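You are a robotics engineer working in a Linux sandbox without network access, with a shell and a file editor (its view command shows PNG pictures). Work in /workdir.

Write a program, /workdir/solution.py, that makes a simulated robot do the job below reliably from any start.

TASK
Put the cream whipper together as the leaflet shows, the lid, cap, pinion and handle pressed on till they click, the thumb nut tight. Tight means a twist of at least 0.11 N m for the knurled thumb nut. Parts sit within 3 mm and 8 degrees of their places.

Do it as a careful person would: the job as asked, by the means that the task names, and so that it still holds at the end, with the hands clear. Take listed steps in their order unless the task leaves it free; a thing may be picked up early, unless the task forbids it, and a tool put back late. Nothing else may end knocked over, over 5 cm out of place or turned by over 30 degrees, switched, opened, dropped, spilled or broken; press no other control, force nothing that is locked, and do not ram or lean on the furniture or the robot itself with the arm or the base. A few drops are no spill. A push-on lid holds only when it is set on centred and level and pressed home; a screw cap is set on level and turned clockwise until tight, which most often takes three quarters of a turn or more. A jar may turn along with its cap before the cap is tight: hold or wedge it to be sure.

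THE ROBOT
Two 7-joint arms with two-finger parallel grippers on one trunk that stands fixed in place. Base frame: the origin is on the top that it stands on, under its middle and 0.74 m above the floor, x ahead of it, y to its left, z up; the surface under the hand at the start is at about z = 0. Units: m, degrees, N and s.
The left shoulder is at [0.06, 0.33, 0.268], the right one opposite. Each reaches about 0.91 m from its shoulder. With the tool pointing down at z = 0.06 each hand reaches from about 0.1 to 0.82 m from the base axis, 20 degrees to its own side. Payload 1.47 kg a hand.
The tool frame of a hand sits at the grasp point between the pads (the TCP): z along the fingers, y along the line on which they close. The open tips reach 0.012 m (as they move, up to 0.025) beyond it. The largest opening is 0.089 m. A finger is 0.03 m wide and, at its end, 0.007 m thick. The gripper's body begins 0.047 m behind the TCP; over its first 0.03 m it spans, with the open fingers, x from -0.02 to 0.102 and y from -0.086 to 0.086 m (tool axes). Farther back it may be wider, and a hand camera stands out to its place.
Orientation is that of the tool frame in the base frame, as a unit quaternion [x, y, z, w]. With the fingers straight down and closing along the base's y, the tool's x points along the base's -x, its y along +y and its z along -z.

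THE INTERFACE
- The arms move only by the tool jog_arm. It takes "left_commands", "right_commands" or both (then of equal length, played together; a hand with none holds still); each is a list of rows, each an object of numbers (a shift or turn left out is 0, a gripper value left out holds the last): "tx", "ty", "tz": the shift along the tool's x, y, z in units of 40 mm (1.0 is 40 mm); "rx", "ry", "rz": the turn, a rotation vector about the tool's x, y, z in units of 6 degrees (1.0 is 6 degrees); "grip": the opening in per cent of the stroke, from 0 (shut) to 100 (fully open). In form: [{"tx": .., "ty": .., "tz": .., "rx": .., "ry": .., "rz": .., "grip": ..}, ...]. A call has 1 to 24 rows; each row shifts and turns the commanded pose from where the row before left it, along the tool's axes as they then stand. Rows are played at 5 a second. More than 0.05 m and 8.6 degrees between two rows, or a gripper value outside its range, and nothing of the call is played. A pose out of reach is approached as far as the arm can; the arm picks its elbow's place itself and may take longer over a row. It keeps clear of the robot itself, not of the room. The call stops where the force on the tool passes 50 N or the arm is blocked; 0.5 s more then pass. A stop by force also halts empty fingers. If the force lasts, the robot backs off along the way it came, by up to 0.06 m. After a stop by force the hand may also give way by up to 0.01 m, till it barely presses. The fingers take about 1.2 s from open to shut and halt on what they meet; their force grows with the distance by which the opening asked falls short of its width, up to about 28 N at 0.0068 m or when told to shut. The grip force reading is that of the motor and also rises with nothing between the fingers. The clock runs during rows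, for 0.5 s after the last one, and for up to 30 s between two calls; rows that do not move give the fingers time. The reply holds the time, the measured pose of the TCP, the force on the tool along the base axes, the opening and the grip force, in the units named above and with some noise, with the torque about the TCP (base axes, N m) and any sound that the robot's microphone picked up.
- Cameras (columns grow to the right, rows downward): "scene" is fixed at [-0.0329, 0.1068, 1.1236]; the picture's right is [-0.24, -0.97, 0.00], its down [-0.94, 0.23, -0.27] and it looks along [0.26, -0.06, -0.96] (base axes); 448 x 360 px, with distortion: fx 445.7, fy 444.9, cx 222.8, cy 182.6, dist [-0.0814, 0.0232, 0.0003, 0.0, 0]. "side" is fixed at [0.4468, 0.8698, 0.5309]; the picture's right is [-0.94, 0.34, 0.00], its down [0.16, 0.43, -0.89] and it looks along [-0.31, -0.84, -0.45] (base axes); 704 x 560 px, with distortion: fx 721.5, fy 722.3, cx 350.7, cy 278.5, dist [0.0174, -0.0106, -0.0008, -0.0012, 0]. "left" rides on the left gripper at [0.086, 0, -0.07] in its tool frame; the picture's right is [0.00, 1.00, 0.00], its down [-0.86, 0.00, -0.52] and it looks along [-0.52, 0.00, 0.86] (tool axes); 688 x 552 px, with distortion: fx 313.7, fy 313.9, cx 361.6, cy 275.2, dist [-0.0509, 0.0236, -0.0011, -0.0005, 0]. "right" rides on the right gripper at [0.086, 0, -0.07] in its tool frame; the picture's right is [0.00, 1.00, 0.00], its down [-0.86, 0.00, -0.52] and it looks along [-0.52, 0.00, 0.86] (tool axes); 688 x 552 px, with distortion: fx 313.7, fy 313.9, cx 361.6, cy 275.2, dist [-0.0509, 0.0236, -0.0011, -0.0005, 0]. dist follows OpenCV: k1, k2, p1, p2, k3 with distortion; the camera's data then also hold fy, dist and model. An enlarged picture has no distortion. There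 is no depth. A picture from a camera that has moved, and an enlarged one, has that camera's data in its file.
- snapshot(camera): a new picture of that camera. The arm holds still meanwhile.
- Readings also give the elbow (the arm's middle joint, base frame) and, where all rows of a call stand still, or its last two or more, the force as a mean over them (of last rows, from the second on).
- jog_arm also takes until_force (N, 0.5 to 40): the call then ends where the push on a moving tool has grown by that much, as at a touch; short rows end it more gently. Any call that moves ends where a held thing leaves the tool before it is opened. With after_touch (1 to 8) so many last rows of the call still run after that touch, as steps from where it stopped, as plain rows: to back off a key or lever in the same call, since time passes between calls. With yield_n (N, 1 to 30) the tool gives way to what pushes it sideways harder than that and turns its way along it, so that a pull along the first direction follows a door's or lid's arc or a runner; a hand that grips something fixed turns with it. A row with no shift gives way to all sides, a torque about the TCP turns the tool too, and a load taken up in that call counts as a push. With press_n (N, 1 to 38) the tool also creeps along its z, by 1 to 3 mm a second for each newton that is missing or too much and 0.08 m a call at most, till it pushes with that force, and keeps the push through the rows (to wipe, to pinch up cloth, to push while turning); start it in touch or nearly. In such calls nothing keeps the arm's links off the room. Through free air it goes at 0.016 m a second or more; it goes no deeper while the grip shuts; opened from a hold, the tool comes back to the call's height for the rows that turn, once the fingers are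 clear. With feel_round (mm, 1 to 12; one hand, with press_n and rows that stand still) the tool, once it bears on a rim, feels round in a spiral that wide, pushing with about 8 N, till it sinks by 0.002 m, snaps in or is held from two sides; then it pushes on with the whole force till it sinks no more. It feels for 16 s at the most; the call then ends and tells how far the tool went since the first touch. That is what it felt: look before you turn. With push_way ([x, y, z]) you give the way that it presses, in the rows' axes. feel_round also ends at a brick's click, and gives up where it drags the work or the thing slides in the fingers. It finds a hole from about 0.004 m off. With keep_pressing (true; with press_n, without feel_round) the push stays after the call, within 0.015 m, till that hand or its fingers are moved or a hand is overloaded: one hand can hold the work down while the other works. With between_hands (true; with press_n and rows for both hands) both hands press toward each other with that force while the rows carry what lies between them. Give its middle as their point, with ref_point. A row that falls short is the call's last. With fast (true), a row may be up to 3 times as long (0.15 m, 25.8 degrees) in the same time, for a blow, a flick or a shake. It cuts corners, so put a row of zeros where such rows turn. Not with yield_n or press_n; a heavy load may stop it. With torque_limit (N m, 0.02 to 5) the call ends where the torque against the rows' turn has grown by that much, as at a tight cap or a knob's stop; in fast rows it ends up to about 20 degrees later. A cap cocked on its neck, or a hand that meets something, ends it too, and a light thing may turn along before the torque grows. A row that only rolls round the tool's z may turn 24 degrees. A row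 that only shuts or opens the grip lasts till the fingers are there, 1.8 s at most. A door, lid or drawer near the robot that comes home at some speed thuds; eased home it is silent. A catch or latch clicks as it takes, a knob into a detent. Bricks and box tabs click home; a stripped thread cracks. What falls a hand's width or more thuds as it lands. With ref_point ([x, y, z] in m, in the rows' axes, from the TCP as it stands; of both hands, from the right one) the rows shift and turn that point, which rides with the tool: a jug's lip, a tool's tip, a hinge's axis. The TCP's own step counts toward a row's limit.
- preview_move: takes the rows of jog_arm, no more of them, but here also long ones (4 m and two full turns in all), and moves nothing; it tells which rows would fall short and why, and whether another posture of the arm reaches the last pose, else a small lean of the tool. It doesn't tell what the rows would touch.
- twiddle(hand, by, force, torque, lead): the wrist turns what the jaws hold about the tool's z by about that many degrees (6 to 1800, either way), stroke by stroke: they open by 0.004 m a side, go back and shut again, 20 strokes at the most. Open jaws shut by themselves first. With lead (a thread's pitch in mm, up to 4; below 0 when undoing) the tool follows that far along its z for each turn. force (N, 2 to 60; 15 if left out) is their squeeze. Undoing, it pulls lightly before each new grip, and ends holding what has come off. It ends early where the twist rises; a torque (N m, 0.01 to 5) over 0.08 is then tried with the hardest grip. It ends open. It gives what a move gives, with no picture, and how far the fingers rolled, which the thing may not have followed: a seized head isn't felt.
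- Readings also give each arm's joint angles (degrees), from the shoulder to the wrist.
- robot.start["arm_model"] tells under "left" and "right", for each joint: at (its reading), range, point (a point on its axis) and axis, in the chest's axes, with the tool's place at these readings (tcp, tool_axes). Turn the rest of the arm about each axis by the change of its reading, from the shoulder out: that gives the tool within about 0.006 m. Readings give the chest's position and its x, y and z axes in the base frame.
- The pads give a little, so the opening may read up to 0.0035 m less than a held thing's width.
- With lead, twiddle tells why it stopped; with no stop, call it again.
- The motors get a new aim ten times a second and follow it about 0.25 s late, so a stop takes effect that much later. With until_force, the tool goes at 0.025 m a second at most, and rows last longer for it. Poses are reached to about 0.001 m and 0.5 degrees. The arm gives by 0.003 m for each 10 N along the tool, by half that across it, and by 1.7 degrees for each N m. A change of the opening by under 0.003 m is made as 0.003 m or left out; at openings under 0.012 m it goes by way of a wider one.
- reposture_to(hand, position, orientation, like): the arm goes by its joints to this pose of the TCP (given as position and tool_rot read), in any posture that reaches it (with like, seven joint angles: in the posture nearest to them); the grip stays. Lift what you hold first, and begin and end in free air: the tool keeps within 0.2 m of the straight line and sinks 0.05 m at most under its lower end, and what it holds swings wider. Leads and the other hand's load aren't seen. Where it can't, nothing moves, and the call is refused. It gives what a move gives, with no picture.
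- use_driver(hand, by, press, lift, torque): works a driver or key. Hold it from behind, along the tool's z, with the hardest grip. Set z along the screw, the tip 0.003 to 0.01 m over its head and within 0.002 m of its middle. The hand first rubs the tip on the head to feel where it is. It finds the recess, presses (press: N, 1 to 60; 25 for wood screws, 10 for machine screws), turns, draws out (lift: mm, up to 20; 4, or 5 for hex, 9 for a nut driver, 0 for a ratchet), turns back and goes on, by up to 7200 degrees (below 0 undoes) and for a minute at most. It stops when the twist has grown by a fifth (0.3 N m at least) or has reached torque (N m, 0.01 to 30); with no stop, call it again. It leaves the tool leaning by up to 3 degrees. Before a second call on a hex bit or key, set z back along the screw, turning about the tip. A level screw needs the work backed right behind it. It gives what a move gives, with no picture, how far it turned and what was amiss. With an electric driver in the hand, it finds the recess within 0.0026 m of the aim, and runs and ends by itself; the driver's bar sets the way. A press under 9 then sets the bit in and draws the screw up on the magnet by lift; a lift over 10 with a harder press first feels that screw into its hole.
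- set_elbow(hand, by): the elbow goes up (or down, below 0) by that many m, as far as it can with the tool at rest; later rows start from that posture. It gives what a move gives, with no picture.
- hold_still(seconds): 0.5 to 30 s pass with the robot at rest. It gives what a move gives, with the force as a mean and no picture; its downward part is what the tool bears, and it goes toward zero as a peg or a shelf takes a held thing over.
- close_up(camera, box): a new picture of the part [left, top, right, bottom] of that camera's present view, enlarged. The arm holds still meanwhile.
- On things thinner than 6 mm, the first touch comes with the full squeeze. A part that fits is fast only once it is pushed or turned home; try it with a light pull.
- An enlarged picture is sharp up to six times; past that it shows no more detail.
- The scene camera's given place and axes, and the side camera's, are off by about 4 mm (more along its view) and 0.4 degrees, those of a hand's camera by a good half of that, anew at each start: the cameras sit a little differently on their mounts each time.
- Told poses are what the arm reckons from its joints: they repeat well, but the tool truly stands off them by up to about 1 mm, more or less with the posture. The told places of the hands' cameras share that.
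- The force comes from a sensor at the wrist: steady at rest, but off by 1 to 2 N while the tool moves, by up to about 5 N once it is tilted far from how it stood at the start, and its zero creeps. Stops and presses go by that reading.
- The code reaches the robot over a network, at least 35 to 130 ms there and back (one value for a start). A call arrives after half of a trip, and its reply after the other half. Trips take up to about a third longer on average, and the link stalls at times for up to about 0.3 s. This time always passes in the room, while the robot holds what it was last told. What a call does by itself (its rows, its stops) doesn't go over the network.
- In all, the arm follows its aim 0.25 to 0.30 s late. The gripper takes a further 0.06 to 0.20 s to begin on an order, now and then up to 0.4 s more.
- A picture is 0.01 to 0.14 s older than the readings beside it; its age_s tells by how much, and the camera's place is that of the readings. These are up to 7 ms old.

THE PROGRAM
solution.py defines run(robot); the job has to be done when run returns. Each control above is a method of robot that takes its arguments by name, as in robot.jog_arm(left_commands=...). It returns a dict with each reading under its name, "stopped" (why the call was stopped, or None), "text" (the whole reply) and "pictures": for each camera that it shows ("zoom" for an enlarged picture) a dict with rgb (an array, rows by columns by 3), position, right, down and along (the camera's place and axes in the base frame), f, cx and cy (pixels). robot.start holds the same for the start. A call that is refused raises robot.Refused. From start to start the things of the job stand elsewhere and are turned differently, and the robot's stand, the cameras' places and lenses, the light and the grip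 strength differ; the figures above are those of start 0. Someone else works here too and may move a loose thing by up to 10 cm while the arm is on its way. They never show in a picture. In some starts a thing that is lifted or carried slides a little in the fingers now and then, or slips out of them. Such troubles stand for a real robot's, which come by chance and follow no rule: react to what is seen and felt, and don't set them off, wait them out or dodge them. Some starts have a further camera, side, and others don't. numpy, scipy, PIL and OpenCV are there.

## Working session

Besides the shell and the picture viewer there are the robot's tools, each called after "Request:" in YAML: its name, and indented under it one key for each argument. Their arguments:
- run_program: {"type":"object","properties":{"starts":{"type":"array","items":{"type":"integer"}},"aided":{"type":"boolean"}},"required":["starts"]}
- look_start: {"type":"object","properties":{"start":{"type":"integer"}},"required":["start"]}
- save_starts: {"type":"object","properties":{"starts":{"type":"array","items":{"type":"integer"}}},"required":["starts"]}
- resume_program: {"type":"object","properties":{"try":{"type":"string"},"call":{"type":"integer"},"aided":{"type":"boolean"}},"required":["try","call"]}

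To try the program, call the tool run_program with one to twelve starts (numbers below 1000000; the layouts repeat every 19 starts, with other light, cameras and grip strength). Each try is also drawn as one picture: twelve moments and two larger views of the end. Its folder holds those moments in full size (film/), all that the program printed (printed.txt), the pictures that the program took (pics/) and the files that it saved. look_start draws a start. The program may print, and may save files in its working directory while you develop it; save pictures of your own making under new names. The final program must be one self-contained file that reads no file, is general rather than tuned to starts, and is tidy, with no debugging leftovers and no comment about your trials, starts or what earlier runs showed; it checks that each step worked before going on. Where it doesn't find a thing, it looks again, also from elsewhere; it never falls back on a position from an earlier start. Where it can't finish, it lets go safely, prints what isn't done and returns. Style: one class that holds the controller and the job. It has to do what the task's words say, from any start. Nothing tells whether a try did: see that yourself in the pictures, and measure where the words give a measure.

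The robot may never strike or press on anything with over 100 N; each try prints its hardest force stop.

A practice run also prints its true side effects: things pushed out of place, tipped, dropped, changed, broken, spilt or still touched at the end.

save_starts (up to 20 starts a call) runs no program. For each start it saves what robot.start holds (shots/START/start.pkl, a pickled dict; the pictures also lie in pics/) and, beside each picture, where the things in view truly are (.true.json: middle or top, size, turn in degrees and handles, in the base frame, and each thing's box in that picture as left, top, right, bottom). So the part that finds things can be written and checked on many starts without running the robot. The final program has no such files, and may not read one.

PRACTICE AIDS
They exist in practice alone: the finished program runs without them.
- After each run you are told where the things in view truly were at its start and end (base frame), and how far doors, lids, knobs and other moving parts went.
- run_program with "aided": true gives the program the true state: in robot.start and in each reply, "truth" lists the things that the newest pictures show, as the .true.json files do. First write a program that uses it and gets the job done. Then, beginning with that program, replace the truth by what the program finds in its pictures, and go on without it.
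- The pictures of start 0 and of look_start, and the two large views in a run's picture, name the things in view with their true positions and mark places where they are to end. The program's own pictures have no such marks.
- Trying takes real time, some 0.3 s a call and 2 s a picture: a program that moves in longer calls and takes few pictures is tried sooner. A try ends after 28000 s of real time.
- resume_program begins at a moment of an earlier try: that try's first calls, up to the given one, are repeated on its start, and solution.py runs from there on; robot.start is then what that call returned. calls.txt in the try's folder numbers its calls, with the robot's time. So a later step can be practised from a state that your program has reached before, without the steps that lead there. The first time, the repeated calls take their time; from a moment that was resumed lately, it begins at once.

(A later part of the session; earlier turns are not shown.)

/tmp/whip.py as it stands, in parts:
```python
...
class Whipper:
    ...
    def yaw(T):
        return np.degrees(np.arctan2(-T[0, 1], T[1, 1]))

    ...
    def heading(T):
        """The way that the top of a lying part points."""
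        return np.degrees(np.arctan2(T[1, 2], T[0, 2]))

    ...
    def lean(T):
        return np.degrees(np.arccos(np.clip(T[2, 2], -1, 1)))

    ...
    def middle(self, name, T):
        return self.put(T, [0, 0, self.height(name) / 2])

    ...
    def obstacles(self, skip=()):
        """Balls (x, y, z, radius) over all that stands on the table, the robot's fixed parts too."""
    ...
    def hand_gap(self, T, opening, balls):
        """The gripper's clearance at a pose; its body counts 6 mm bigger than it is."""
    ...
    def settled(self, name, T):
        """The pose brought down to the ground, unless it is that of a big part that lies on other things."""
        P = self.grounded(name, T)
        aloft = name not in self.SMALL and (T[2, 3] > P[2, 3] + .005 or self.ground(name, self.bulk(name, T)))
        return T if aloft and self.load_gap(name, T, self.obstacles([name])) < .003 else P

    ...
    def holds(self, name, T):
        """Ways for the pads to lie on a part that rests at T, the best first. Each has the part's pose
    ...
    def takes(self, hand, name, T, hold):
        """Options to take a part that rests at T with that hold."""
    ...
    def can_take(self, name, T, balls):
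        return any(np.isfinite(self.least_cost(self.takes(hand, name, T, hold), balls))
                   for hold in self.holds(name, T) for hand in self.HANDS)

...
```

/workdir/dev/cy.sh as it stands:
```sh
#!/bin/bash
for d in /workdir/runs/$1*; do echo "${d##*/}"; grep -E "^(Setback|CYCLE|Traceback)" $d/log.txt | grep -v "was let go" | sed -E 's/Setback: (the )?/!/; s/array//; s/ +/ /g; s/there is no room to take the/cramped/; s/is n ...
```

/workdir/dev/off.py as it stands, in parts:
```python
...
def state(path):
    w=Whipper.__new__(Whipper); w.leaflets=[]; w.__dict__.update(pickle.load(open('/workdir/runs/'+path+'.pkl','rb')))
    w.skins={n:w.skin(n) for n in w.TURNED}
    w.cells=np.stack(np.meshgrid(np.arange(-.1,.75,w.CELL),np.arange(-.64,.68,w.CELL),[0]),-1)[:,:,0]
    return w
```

Request:
run_program:
  starts: [314,315,316,317]
  aided: true

```text
start 314: the program ran to its end; ended at 3076 s after 1932 calls; force stops 0; side effects: none; picture: runs/050_start314/film.png
truly, at the start (base frame, m): whipper jar middle [0.293, -0.103, 0.055], turned -54.0 degrees; wooden dasher middle [0.357, 0.072, 0.062], turned 87.0 degrees; rubber sealing ring middle [0.265, 0.381, 0.004], turned -70.0 degrees; black spacer middle [0.115, -0.153, 0.005], turned -93.0 degrees; crank wheel middle [0.194, -0.43, 0.012], turned 130.0 degrees; whipper lid middle [0.467, -0.374, 0.028], turned 140.0 degrees; strainer cap middle [0.478, -0.19, 0.009], turned 60.0 degrees; brass pinion middle [0.446, 0.176, 0.01], turned -48.0 degrees; knurled thumb nut middle [0.416, -0.147, 0.008], turned -30.0 degrees; crank handle middle [0.444, 0.013, 0.009], turned 18.0 degrees; whipper leaflet middle [0.671, -0.034, 0.133], turned -92.0 degrees
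truly, at the end (base frame, m): whipper jar middle [0.293, -0.104, 0.055], turned -56.0 degrees; wooden dasher middle [0.292, -0.104, 0.071], turned -53.0 degrees; rubber sealing ring middle [0.292, -0.104, 0.098], turned 129.0 degrees; black spacer middle [0.261, -0.137, 0.121], turned -169.0 degrees; crank wheel middle [0.261, -0.137, 0.137], turned -134.0 degrees; whipper lid middle [0.293, -0.104, 0.13], turned -134.0 degrees; strainer cap middle [0.279, -0.066, 0.13], turned 154.0 degrees; brass pinion middle [0.315, -0.1, 0.126], turned -120.0 degrees; knurled thumb nut middle [0.261, -0.137, 0.151], turned 72.0 degrees; crank handle middle [0.242, -0.156, 0.158], turned 159.0 degrees

start 315: the program ran to its end; ended at 809 s after 566 calls; force stops 0; side effects: none; picture: runs/050_start315/film.png
truly, at the start (base frame, m): whipper jar middle [0.127, 0.057, 0.055], turned 170.0 degrees; wooden dasher middle [0.302, 0.174, 0.062], turned -94.0 degrees; rubber sealing ring middle [0.228, 0.322, 0.004], turned 72.0 degrees; black spacer middle [0.369, 0.085, 0.005], turned -170.0 degrees; crank wheel middle [0.408, -0.355, 0.012], turned 144.0 degrees; whipper lid middle [0.38, -0.192, 0.028], turned -13.0 degrees; strainer cap middle [0.281, -0.282, 0.009], turned 177.0 degrees; brass pinion middle [0.095, -0.121, 0.01], turned 33.0 degrees; knurled thumb nut middle [0.235, -0.178, 0.008], turned -82.0 degrees; crank handle middle [0.402, -0.032, 0.009], turned -105.0 degrees; cream pancheon middle [0.632, -0.51, 0.04], turned -90.0 degrees; whipper leaflet middle [0.625, -0.114, 0.133], turned -90.0 degrees
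truly, at the end (base frame, m): whipper jar middle [0.127, 0.057, 0.055], turned 170.0 degrees; wooden dasher middle [0.127, 0.057, 0.071], turned -50.0 degrees; rubber sealing ring middle [0.12, 0.062, 0.108], turned 112.0 degrees; black spacer middle [0.369, 0.085, 0.005], turned -170.0 degrees; crank wheel middle [0.408, -0.355, 0.012], turned 144.0 degrees; whipper lid middle [0.38, -0.192, 0.028], turned -13.0 degrees; strainer cap middle [0.281, -0.282, 0.009], turned 177.0 degrees; brass pinion middle [0.095, -0.121, 0.01], turned 33.0 degrees; knurled thumb nut middle [0.235, -0.178, 0.008], turned -82.0 degrees; crank handle middle [0.402, -0.032, 0.009], turned -105.0 degrees

start 316: the program ran to its end; ended at 2266 s after 1381 calls; force stops 0; side effects: none; picture: runs/050_start316/film.png
truly, at the start (base frame, m): whipper jar middle [0.396, -0.001, 0.055], turned 157.0 degrees; wooden dasher middle [0.143, 0.054, 0.062], turned 75.0 degrees; rubber sealing ring middle [0.441, 0.337, 0.004], turned 167.0 degrees; black spacer middle [0.207, -0.105, 0.005], turned -81.0 degrees; crank wheel middle [0.243, -0.391, 0.012], turned -129.0 degrees; whipper lid middle [0.438, -0.47, 0.028], turned 94.0 degrees; strainer cap middle [0.385, -0.184, 0.009], turned -77.0 degrees; brass pinion middle [0.371, 0.146, 0.01], turned 103.0 degrees; knurled thumb nut middle [0.443, -0.284, 0.008], turned 180.0 degrees; crank handle middle [0.425, 0.221, 0.009], turned -142.0 degrees; whipper leaflet middle [0.599, -0.071, 0.133], turned -93.0 degrees
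truly, at the end (base frame, m): whipper jar middle [0.396, -0.001, 0.055], turned 157.0 degrees; wooden dasher middle [0.395, -0.001, 0.071], turned -69.0 degrees; rubber sealing ring middle [0.395, -0.001, 0.098], turned -171.0 degrees; black spacer middle [0.351, -0.013, 0.121], turned -163.0 degrees; crank wheel middle [0.368, -0.007, 0.152], turned -180.0 degrees; whipper lid middle [0.396, -0.001, 0.13], turned -166.0 degrees; strainer cap middle [0.4, 0.033, 0.13], turned -118.0 degrees; brass pinion middle [0.414, 0.0, 0.126], turned 103.0 degrees; knurled thumb nut middle [0.443, -0.284, 0.008], turned 180.0 degrees; crank handle middle [0.425, 0.221, 0.009], turned -142.0 degrees; whipper leaflet middle [0.599, -0.071, 0.133], turned -93.0 degrees

start 317: the program ran to its end; ended at 3016 s after 1861 calls; force stops 0; side effects: none; picture: runs/050_start317/film.png
truly, at the start (base frame, m): whipper jar middle [0.183, -0.095, 0.055], turned 29.0 degrees; wooden dasher middle [0.424, 0.165, 0.062], turned 171.0 degrees; rubber sealing ring middle [0.345, 0.402, 0.004], turned 111.0 degrees; black spacer middle [0.421, 0.018, 0.005], turned 18.0 degrees; crank wheel middle [0.255, -0.454, 0.012], turned -152.0 degrees; whipper lid middle [0.394, -0.263, 0.028], turned 10.0 degrees; strainer cap middle [0.39, -0.156, 0.009], turned 37.0 degrees; brass pinion middle [0.312, 0.094, 0.01], turned 141.0 degrees; knurled thumb nut middle [0.39, -0.365, 0.008], turned -112.0 degrees; crank handle middle [0.236, 0.115, 0.009], turned 33.0 degrees; whipper leaflet middle [0.668, -0.079, 0.133], turned -73.0 degrees; cream pancheon middle [0.682, -0.56, 0.04], turned -90.0 degrees
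truly, at the end (base frame, m): whipper jar middle [0.18, -0.096, 0.055], turned 28.0 degrees; wooden dasher middle [0.18, -0.096, 0.071], turned 159.0 degrees; rubber sealing ring middle [0.18, -0.096, 0.098], turned 88.0 degrees; black spacer middle [0.222, -0.095, 0.121], turned -148.0 degrees; crank wheel middle [0.221, -0.116, 0.137], turned -22.0 degrees; whipper lid middle [0.18, -0.096, 0.13], turned -25.0 degrees; strainer cap middle [0.1, -0.084, 0.009], turned -53.0 degrees; brass pinion middle [0.162, -0.107, 0.126], turned 91.0 degrees; knurled thumb nut middle [0.221, -0.115, 0.151], turned 103.0 degrees; crank handle middle [0.246, -0.127, 0.157], turned 150.0 degrees; whipper leaflet middle [0.668, -0.079, 0.133], turned -73.0 degrees
```

```bash
cd /workdir; dev/cy.sh 050; grep -c "wall in" runs/050*/log.txt
```

```text
050_start314
1 dasher OK after 0 call 133 :: 
2 ring r5 truly (([ -4.74, 1.39, 107.9 ]), 10) r5 truly (array([-1.17, 0.45, 98.08]), 0) OK after 1 call 239 :: 
3 lid r6 truly (([ 0.74, -0.79, 132.07]), 0) OK after 2 call 289 ::  !jar gone.
4 cap r5 truly (([-14.77, 40.1 , 130.39]), 26) FAILED the cap is not found call 903 ::  !cramped cap. !cap is not found. 4x!cramped cap. 3x!cap is not found.
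5 pinion r6 truly (([ 18.66, -7.21, 126.13]), 90) FAILED cramped pinion call 1345 ::  9x!cramped pinion.
6 spacer r5 truly (([-31.53, -18.45, 120.92]), 180) OK after 1 call 1448 :: 
7 wheel r5 truly (([-270.09, -332.32, 11.96]), 0) OK after 1 call 1617 :: 
8 nut r3 truly (([241.24, 21.64, 8.53]), 180) OK after 3 call 1766 ::  !nut needs another grasp. !nut does not go on.
9 handle r6 truly (([-86.27, -30.55, 8.74]), 86) OK after 3 call 1932 ::  2x!cramped handle.
050_start315
1 dasher OK after 0 call 132 :: 
2 ring r6 truly (([ 1.83, -1.86, 105.61]), 8) r6 truly (array([ -6.85, 4.43, 108.01]), 12) FAILED the ring gone call 566 ::  3x!ring gone. !ring does not rest properly. 2x!ring gone. !ring does not rest properly. !ring gone.
050_start316
1 dasher OK after 0 call 128 :: 
2 ring r5 truly (([ -0.38, -2.4 , 106.98]), 10) r6 truly (array([ -2.6 , 6.95, 107.78]), 11) OK after 1 call 256 :: 
3 lid r4 truly (([ -0.08, 0.01, 132.15]), 0) OK after 1 call 303 :: 
4 cap r5 truly (([ 5.18, 32.05, 130.3 ]), 26) FAILED the cap is not found call 553 ::  !cramped cap. !cap gone. 7x!cap is not found.
5 pinion r5 truly (([ 16.57, 0.45, 126.22]), 90) FAILED cramped pinion call 987 ::  9x!cramped pinion.
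6 spacer r6 truly (([-37.02, 3. , 121.08]), 180) OK after 1 call 1091 :: 
7 wheel r5 truly (([-28.59, -6.46, 151.83]), 61) FAILED the wheel is not found call 1381 ::  9x!wheel is not found.
050_start317
1 dasher OK after 0 call 126 :: 
2 ring r4 truly (([ -0.32, 0.85, 105.9 ]), 8) OK after 2 call 216 ::  !fingers missed the ring.
3 lid r7 truly (([ 1.05, -0.51, 132.11]), 0) OK after 1 call 261 :: 
4 cap r7 truly (([-78.68, 11.08, 9.28]), 0) FAILED cramped cap call 358 ::  9x!cramped cap.
5 pinion r6 truly (([-16.88, -9.94, 126.25]), 90) FAILED cramped pinion call 781 ::  9x!cramped pinion.
6 spacer r4 truly (([ 44.33, -1.12, 121.08]), 180) FAILED cramped spacer call 1518 ::  !fingers missed the spacer. 8x!cramped spacer.
7 wheel r4 truly (([ 40.75, -19.76, 137.12]), 3) OK after 1 call 1554 :: 
8 nut r4 truly None OK after 2 call 1697 ::  !nut needs another grasp.
9 handle r4 truly (([138.63, -97.05, 9.05]), 86) OK after 1 call 1861 :: 
runs/050_start314/log.txt:0
runs/050_start315/log.txt:0
runs/050_start316/log.txt:0
runs/050_start317/log.txt:0
```

```bash
cd /workdir; . dev/env; awk '/LETTING GO ring.*r6.*r6/,/CYCLE 2/' runs/050_start315/log.txt | grep -E "on whipper|measure_ring|Setback|nudge" | cut -c1-150 | head -14
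cat > dev/t_lid.py <<'E'
from off import *
for path,name in (('050_start314/state_c5_1','pinion'),('050_start316/state_c5_1','pinion'),('050_start317/state_c5_1','pinion'),('050_start317/state_c4_1','cap')):
    w=state(path); T=w.settled(name,w.parts[name]); balls=w.obstacles([name])
    print(path,(w.middle(name,T)-w.parts['jar'][:3,3])*1000,round(w.lean(T)),round(w.heading(T)),'lid yaw',round(w.yaw(w.parts['lid'])) if 'lid' in w.parts else '', 'can take',w.can_take(name,T,balls))
    out=[]
    for h in w.holds(name,T):
        for o in w.takes('left',name,T,h):
            out.append((round(180-w.lean(o['tool'])),round(w.hand_gap(o['tool'],o['opening'],balls)*1000,1)))
    print('  ',sorted(out,key=lambda o:-o[1])[:8])
E
python3 dev/t_lid.py
```

```text
Setback: the ring was let go.
on whipper ring [0.12 0.06 0.  ] 0.85
k099_measure_ring s36 at [126.48  62.31 102.84] lean 0.0 yaw 90.0 ERR [ 6.48  0.31 -1.91] tilt 12
Setback: the ring is not where it was.
on whipper ring [0.12 0.06 0.  ] 0.85
k103_measure_ring s35 at [126.05  61.59 103.08] lean 0.0 yaw 90.0 ERR [ 6.05 -0.41 -1.67] tilt 12
Setback: the ring is not where it was.
on whipper ring [0.12 0.06 0.  ] 0.85
k107_measure_ring s37 at [122.08  57.75 102.78] lean 0.0 yaw 90.0 ERR [ 2.08 -4.25 -1.97] tilt 12
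Setback: the ring is not where it was.
on whipper ring [0.12 0.06 0.  ] 0.83
Setback: the ring does not rest properly.
on whipper ring [0.12 0.06 0.  ] 0.85
k114_measure_ring s36 at [122.24  57.73 102.8 ] lean 0.0 yaw 90.0 ERR [ 2.24 -4.27 -1.95] tilt 12
050_start314/state_c5_1 [ 19.84  -6.73 125.54] 90 -19 lid yaw -131 can take False
   [(40, np.float64(-6.5)), (30, np.float64(-6.9)), (0, np.float64(-7.1)), (0, np.float64(-7.1)), (5, np.float64(-7.1)), (5, np.float64(-7.1)), (5, np.float64(-7.1)), (5, np.float64(-7.1))]
050_start316/state_c5_1 [ 18.11   0.5  125.64] 90 15 lid yaw -165 can take False
   [(10, np.float64(-2.0)), (10, np.float64(-2.0)), (20, np.float64(-2.0)), (20, np.float64(-2.0)), (30, np.float64(-2.0)), (40, np.float64(-2.0)), (5, np.float64(-2.6)), (5, np.float64(-2.6))]
050_start317/state_c5_1 [-16.37  -9.49 125.89] 90 -176 lid yaw -25 can take False
   [(40, np.float64(-1.2)), (30, np.float64(-3.9)), (10, np.float64(-4.4)), (10, np.float64(-4.4)), (20, np.float64(-4.4)), (20, np.float64(-4.4)), (5, np.float64(-5.2)), (5, np.float64(-5.2))]
050_start317/state_c4_1 [-79.26  10.12   8.08] 0 98 lid yaw -24 can take False
   [(60, np.float64(-3.4)), (50, np.float64(-4.5)), (55, np.float64(-4.5)), (50, np.float64(-7.3)), (55, np.float64(-8.9)), (40, np.float64(-9.0)), (40, np.float64(-10.1)), (60, np.float64(-10.1))]
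```

```bash
cd /workdir; ls; ls dev | head -100; wc -l src/*.py dev/src/*.py 2>/dev/null
```

```text
__pycache__
dev
pics
runs
shots
solution.py
src
start0
tab.py
v
ba.py
base.py
ctx.sh
cy.sh
e1.py
e10.py
e11.py
e12.py
e13.py
e14.py
e15.py
e16.py
e17.py
e18.py
e19.py
e2.py
e21.py
e22.py
e23.py
e3.py
e4.py
e5.py
e6.py
e7.py
e8.py
e9.py
env
final.sh
final_037.py
full.py
g_handle_old.py
lg.sh
lint.py
mk.sh
mont.py
off.py
ov.py
pl.py
refit.py
slips.py
slips2.py
sm.sh
src_025
src_030
src_031
src_035
src_037
src_044
sub.py
t.py
t2.py
t_arm.py
t_crank.py
t_dash.py
t_ident.py
t_leaf.py
t_lid.py
t_load.py
t_nudge.py
t_occ.py
t_plan.py
t_prop.py
t_rest.py
t_rest2.py
t_ring.py
t_ring2.py
t_ring3.py
t_ring4.py
t_spill.py
t_wall.py
t_whip.py
tail.py
vis.py
   121 src/a_head.py
    32 src/a_init.py
   121 src/b_geom.py
   172 src/c_fit.py
   208 src/d_plan.py
   245 src/e_move.py
   211 src/f_find.py
   203 src/f_look.py
   171 src/g_grasp.py
   300 src/h_handle.py
   169 src/i_job.py
  1953 total
```

```bash
cd /workdir; cat dev/final.sh dev/mk.sh dev/sm.sh; cat src/a_head.py src/a_init.py src/b_geom.py
```

```text
#!/bin/bash
# final.sh : the tidy solution.py
cd /workdir
{ cat src/*.py | grep -v '# DEV$'; printf '\n\ndef run(robot):\n    Whipper(robot).assemble()\n'; } > solution.py
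python3 -m py_compile solution.py
#!/bin/bash
# mk.sh experiment.py : solution.py = class + dev tail + experiment
cd /workdir; cat src/*.py dev/tail.py $1 > solution.py; python3 -m py_compile solution.py
#!/bin/bash
# sm.sh prefix : one summary per try
for d in /workdir/runs/$1*; do echo -n "${d##*/}: "; grep -E "^(Setback|== dump|Not done|The whip|REFUSED|Traceback)" $d/log.txt | sed -E 's/^== dump end call ([0-9]+) t ([0-9]+).*cpu/END \1 \2s cpu/; s/^== dump (...).*/\1/; s/^REFUSED.*/REF/; s/Setback: the /!/; s/ in the fingers//' | uniq -c | sed -E 's/^ *1 //; s/^ *([0-9]+) /\1x/' | tr "\n" " " | cut -c1-${2:-420}; done
"""Assembles the cream whipper with two arms, guided by the hand cameras and the wrist force."""
import contextlib
import functools
import heapq
import itertools

import cv2
import numpy as np
from scipy.spatial.transform import Rotation


class Whipper:
    """Controller and job. Poses are 4 x 4 matrices; lengths are in m, those of the tables in mm."""

    class Setback(Exception):
        """A step did not work out; lost names a part that has to be looked for."""

        def __init__(self, what, lost=None):
            super().__init__(what)
            self.lost = lost

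    # Shapes, each in its own frame with z up from its foot.
    # Turned pieces are (x, y, closed profile of (radius, z)).
    TURNED = {
        'jar': [(0, 0, ((0, 0), (58.2, 0), (58.2, 90.5), (55.2, 93.7), (48.2, 93.7), (48.2, 106.8),
                        (47.2, 107.8), (44.1, 107.8), (51.1, 4), (0, 4))),
                (0, 0, ((0, 6.3), (12.8, 6.8), (3, 6.8), (3, 23.3), (2, 24.3), (0, 24.3)))],
        'dasher': [(0, 0, ((0, 0), (9, 0), (9, 93), (7, 95), (4, 95), (4, 121.5), (2.5, 123), (0, 123)))],
        'ring': [(0, 0, ((48.8, 0), (57.2, 0), (57.2, 6.5), (50.3, 6.5), (48.8, 5)))],
        'lid': [(0, 0, ((53, 0), (56, 0), (56, 13.5), (4.3, 13.5), (4.3, 6), (53, 6))),
                (-12, -36, ((0, 13.5), (9.5, 13.5), (9.5, 21.2), (0, 22))),
                (46, 0, ((0, 13.5), (3.9, 13.5), (3.9, 39.5), (2.9, 39.5), (2.9, 51.7), (2.1, 52.5), (0, 52.5)))],
        'cap': [(0, 0, ((0, 9), (9.7, 9), (9.7, 1.2), (11, 0), (13.45, 0), (13.45, 15), (11.4, 17), (0, 17)))],
        'pinion': [(0, 0, ((0, 9), (4.1, 9), (4.1, 1.3), (5.4, 0), (9.8, 0), (9.8, 16), (7.5, 16), (7.5, 27),
                           (6.5, 28), (0, 28)))],
        'spacer': [(0, 0, ((4.3, 1), (5.3, 0), (9.5, 0), (9.5, 9), (5.3, 9), (4.3, 8)))],
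        'wheel': [(0, 0, ((4.3, 0), (20, 0), (34.6, 6), (9.5, 6), (9.5, 16), (4.3, 16))),
                  (27, 0, ((0, 6), (3, 6), (3, 22), (2, 23), (0, 23)))],
        'nut': [(0, 0, ((3.25, 0), (7, 0), (7, 3.8), (12.55, 3.8), (12.55, 15), (3.25, 15)))],
        'handle': [(0, 0, ((0, 9), (3.2, 9), (3.2, 1.2), (4.4, 0), (7.5, 0), (7.5, 18), (10.2, 36), (9.3, 46.6),
                           (7.9, 48.7), (3.8, 50.6), (0, 51)))],
        'pin': [(0, 0, ((0, 0), (3, 0), (3, 15.5), (2, 16.5), (0, 16.5)))],
        'bowl': [(0, 0, ((0, 0), (70, 0), (116, 79), (110, 79), (0, 60)))],
    }
    # Blocks are (middle, half sizes, radius of their edges).
    BLOCKS = {
        'dasher': [((0, 0, 28), (38, 2.5, 28), 2.2), ((0, 0, 28), (2.5, 38, 28), 2.2)],
        'lid': [((-39, 7, 34.2), (7, 18.8, 20.6), 5)],
    }
    # Turned pieces that hide things but have no edges to go by.
    TEETH = {'wheel': [(0, 0, ((18, 0), (38, 0), (38, 6), (18, 6)))]}
    CLEAR = ('jar',)
    # The turn after which a part that is not round looks the same again.
    PERIODS = {'dasher': 90, 'lid': 360, 'wheel': 360}

    # The leans (degrees) at which a part comes to rest, the likeliest first, if it doesn't just stand.
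    RESTS = {'dasher': (0, 90), 'cap': (0, 90, 180), 'pinion': (90, 0, 180), 'spacer': (0, 90),
             'nut': (0, 90, 180), 'handle': (86, 0)}
    # The leans at which a dropped part may be propped against something else.
    PROPS = {'ring': (20, 40, 55, 70, 82)}
    # How far (degrees) from a rest a part may lean when it is let go, and still settle into it.
    SLANTS = {'dasher': 7, 'cap': 14, 'pinion': 14, 'spacer': 42, 'nut': 14, 'handle': 7}
    # A thing's patch as seen from above (height, inner and outer radius) and its colour against the
    # table's: the ranges of log brightness, of red over green and of yellow over blue.
    LOOKS = {
        'jar': ((40, 0, 50), (-.6, .6), (-.2, -.028), (-.06, .13)),
        'lid': ((13, 0, 54), (-1.5, 1), (.28, 1.4), (.12, .85)),
        'ring': ((5, 50, 56), (-.8, .6), (.3, .8), (.3, .9)),
        'wheel': ((6, 0, 32), (-1, .7), (-.55, -.08), (.03, .26)),
        'dasher': ((38, 0, 26), (-1.1, .7), (.09, .33), (.2, .66)),
        'handle': ((9, 0, 10), (-1, .5), (.2, .5), (.3, .8)),
        'pinion': ((10, 0, 10), (-1.3, 1.2), (0, .38), (.25, 1.3)),
        'nut': ((12, 0, 11), (-1.3, 1.3), (-.06, .38), (.2, 1.3)),
        'cap': ((14, 0, 12), (.25, 1.5), (-.08, .12), (-.08, .25)),
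        'spacer': ((6, 0, 8), (-3, -.2), (-.1, .12), (-.1, .14)),
        'bowl': ((70, 0, 100), (-.6, 1), (-.03, .16), (.16, .7)),
    }
    SMALL = ('handle', 'pinion', 'nut', 'cap', 'spacer')

    # The leaflet's steps: what a part goes on, where its foot ends there, and how far it slides on.
    STEPS = {
        'dasher': ('jar', (0, 0, 9), 15.3),
        'ring': ('jar', (0, 0, 94.2), 14),
        'lid': ('jar', (0, 0, 102.4), 19.5),
        'cap': ('lid', (-12, -36, 13.5), 9),
        'pinion': ('lid', (0, 0, 14.5), 15.2),
        'spacer': ('lid', (46, 0, 13.5), 39),
        'wheel': ('lid', (46, 0, 23.3), 29.2),
        'nut': ('lid', (46, 0, 40.5), 12),
        'handle': ('wheel', (27, 0, 6.5), 16.5),
    }
    CLICKS = ('lid', 'cap', 'pinion', 'handle')
    # Where a pin stands out of a part: the height of the face to press on, and the fingers' opening.
    SHOULDERS = {'lid': (13.5, 16), 'spacer': (9, 12), 'wheel': (16, 12)}
    # The upright line on which the pads close (x, y, from z, to z), and the part's width there.
    GRIPS = {
        'dasher': (0, 0, 74, 93, 18),
        'ring': (52, 0, 3, 6.5, 10.4),
        'lid': (-39, 7, 27, 50, 14),
        'cap': (0, 0, 4, 15, 27),
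        'pinion': (0, 0, 6.5, 16, 19.6),
        'spacer': (0, 0, 2, 9, 19),
        'wheel': (0, 0, 8, 16, 19),
        'nut': (0, 0, 7, 15, 25),
        'handle': (0, 0, 30, 44, 20),
    }
    # Where that line is no axis of symmetry: the ways that the camera's side may face on the part.
    FACINGS = {'ring': (90, -90), 'lid': (90, -90), 'wheel': (0, 180, 15, -15, 165, -165, 30, -30, 150, -150)}

    # The places (x, y) that the survey looks down at, and the way that the camera faces there.
    VIEWS = ((.38, .34, 0), (.35, .05, 0), (.35, -.1, 0), (.38, -.34, 0), (.15, .15, 180), (.15, -.15, 180),
             (.25, .5, 90), (.25, -.5, -90), (.42, -.15, 90), (.42, .15, -90))

    HANDS = ('left', 'right')
    THREAD = .007
    PITCH = 1.0
    TWIST = .14
    TRIES = 20
    STROKE = .089
    CELL = .002
    DETAIL = 6500

    def __init__(self, robot):
        self.robot = robot
        self.state = dict(robot.start)
        self.arms, self.lenses, self.mounts, self.corrections, self.aims = {}, {}, {}, {}, {}
        for hand in self.HANDS:
            arm = {key: np.array(value, float) for key, value in robot.start['arm_model'][hand].items()}
            arm['point'] += robot.start['chest position']
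            arm['tool'] = self.pose(robot.start[hand + '_position'])
            arm['tool'][:3, :3] = Rotation.from_matrix(arm['tool_axes'].T).as_matrix()
            pic = robot.start['pictures'][hand]
            self.arms[hand], self.aims[hand] = arm, arm['tool']
            self.lenses[hand] = {key: pic[key] for key in ('f', 'fy', 'cx', 'cy', 'dist', 'rgb')}
            self.mounts[hand] = np.linalg.inv(arm['tool']) @ self.camera_pose(pic)
            self.corrections[hand] = np.eye(4)
        self.parts = {}      # name: pose of each part that stands by itself or is built in
        self.scores = {}     # name: how well a loose thing matched when it was found
        self.built = []
        self.placed = None   # the part that is on its pin, but not yet known to be home
        self.held = None     # (hand, name, pose in the tool frame)
        self.active = None   # the hand that is not parked
        self.grasp = None    # (hand, pose in the tool frame) as last planned
        self.failures = []   # the grasps that have failed on the present part, once for each time
        self.misses = 0      # how often the present part has not gone on
        self.cramped = 0     # how often there was no room to take the present part
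        self.unclear = 0     # how often in a row the present part could not be measured from close by
        self.nudges = []     # the ways that the present part has been pushed
        self.fast = False    # whether the present part has clicked or is tight
        self.leaflets = []   # the poses at which the leaflet has been seen
        self.skins = {name: self.skin(name) for name in self.TURNED}
        grid = np.meshgrid(np.arange(-.1, .75, self.CELL), np.arange(-.64, .68, self.CELL), [0])
        self.cells = np.stack(grid, -1)[:, :, 0]

    # ------------------------------------------------------------------ geometry

    @staticmethod
    def pose(place=(0, 0, 0), yaw=0.0, pitch=0.0):
        """The pose at a place, pitched about its y and then turned about the vertical (degrees)."""
        T = np.eye(4)
        T[:3, :3] = Rotation.from_euler('ZY', [yaw, pitch], degrees=True).as_matrix()
        T[:3, 3] = place
        return T

    @staticmethod
    def put(T, points):
        return np.asarray(points) @ T[:3, :3].T + T[:3, 3]

    @staticmethod
    def shifted(T, by):
        T = T.copy()
        T[:3, 3] += by
        return T

    @staticmethod
    def yaw(T):
        return np.degrees(np.arctan2(-T[0, 1], T[1, 1]))

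    @staticmethod
    def heading(T):
        """The way that the top of a lying part points."""
        return np.degrees(np.arctan2(T[1, 2], T[0, 2]))

    @staticmethod
    def lean(T):
        return np.degrees(np.arccos(np.clip(T[2, 2], -1, 1)))

    @staticmethod
    def unit(v):
        return v / np.maximum(np.linalg.norm(v, axis=-1, keepdims=True), 1e-12)

    @staticmethod
    def box_gap(points, middle, half):
        d = np.abs(points - middle) - half
        return np.linalg.norm(np.maximum(d, 0), axis=-1) + np.minimum(d.max(axis=-1), 0)

    @staticmethod
    def tip(opening):
        """How far the fingertips reach beyond the TCP."""
        return np.interp(opening, [0, .01, .02, .03, .05, .07, .089],
                         [.0245, .0252, .0254, .025, .0232, .019, .0125])

    def hand_boxes(self, opening):
        """The gripper as boxes (middles, half sizes) in the tool frame."""
        w, t = opening * 500, self.tip(opening) * 1000
        spans = [(-30, 34, -53, 53, -147, -42), (-58, -30, -18, 18, -116, -70),
                 (68, 112, -16, 16, -98, -56), (34, 75, -6, 6, -126, -80),
                 (-40, 40, -42, 42, -270, -147)]
        for x, y0, y1, z0, z1 in [(15.5, w, w + 7, t - 12, t), (15.5, w, w + 15, t - 48, t - 12),
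                                  (13, w + 3, w + 28, t - 62, t - 40),
                                  (8, w + 10, 55 + .75 * w, -85, t - 56)]:
            spans += [(-x, x, y0, y1, z0, z1), (-x, x, -y1, -y0, z0, z1)]
        spans = np.array(spans).reshape(-1, 3, 2) / 1000
        return spans.mean(2), np.diff(spans, axis=2)[..., 0] / 2

    @staticmethod
    @functools.lru_cache(None)
    def section(profile):
        """The inside of a profile as a mask, by tenths of a mm of radius and height."""
        corners = np.array(profile) * 10
        corners[corners[:, 0] == 0, 0] = -9
        mask = np.zeros(corners.max(0).astype(int)[::-1] + 4, np.uint8)
        cv2.fillPoly(mask, [(corners * 16).round().astype(np.int32)], 1, shift=4)
        mask[0] = 0
        return cv2.erode(mask, np.ones((5, 5))).T > 0

    def inside(self, name, points):
        """Which points (mm, in the part's frame) lie within the opaque body of a part."""
        hit = np.zeros(points.shape[:-1], bool)
        for x, y, profile in self.TURNED[name][name in self.CLEAR:] + self.TEETH.get(name, []):
            mask = self.section(profile)
            at = np.hypot(points[..., 0] - x, points[..., 1] - y), points[..., 2]
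            hit |= mask[tuple(np.clip(v * 10 + .5, 0, n - 1).astype(int) for v, n in zip(at, mask.shape))]
        for middle, half, edge in self.BLOCKS.get(name, ()):
            hit |= self.box_gap(points, middle, np.subtract(half, edge)) < edge - .15
        return hit

    def contours(self, name, eye, step):
        """Points and tangents (mm, part's frame) of the creases and silhouettes seen from eye."""
        points, tangents = [], []

        def line(a, b):
            n = int(np.linalg.norm(b - a) / step)
            if n > 1:
                points.append(a + np.outer((np.arange(n) + .5) / n, b - a))
                tangents.append(np.tile(self.unit(b - a), (n, 1)))

        for x, y, profile in self.TURNED[name]:
            o = np.array(profile, float)
            ways = self.unit(o - np.roll(o, 1, 0))
            for (r, z), before, after in zip(o, ways, np.roll(ways, -1, 0)):
                a = np.linspace(0, 2 * np.pi, int(max(16, 6.3 * r / step)), endpoint=False)
                out = (eye[0] - x) * np.cos(a) + (eye[1] - y) * np.sin(a) - r
                facing = [out * dz - (eye[2] - z) * dr > 0 for dr, dz in (before, after)]
                a = a[((before @ after < .85) | (facing[0] != facing[1])) & (r > 0)]
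                points.append(np.c_[x + r * np.cos(a), y + r * np.sin(a), z + 0 * a])
                tangents.append(np.c_[-np.sin(a), np.cos(a), 0 * a])
            bearing, reach = np.arctan2(eye[1] - y, eye[0] - x), np.hypot(eye[0] - x, eye[1] - y)
            for (r0, z0), (r1, z1) in zip(o, o[1:]):
                grazing = (r0 + (r1 - r0) * (eye[2] - z0) / max(z1 - z0, 1e-6)) / reach
                if z1 > z0 and abs(grazing) < 1:
                    for a in bearing + np.arccos(grazing) * np.array([1, -1]):
                        line(*(np.array([x + r * np.cos(a), y + r * np.sin(a), z])
                               for r, z in ((r0, z0), (r1, z1))))
        for middle, half, edge in self.BLOCKS.get(name, ()):
            core = np.subtract(half, edge)
            for axis in np.eye(3):
                for signs in np.unique(np.array(list(np.ndindex(2, 2, 2))) * 2 * (1 - axis) - (1 - axis), axis=0):
                    at = middle + signs * core
                    out = self.unit(np.cross(axis, eye - at))
                    out *= np.sign(out @ signs)
                    if (out * signs >= 0).all():
                        line(at + out * edge - axis * core, at + out * edge + axis * core)
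        return np.vstack(points), np.vstack(tangents)
```

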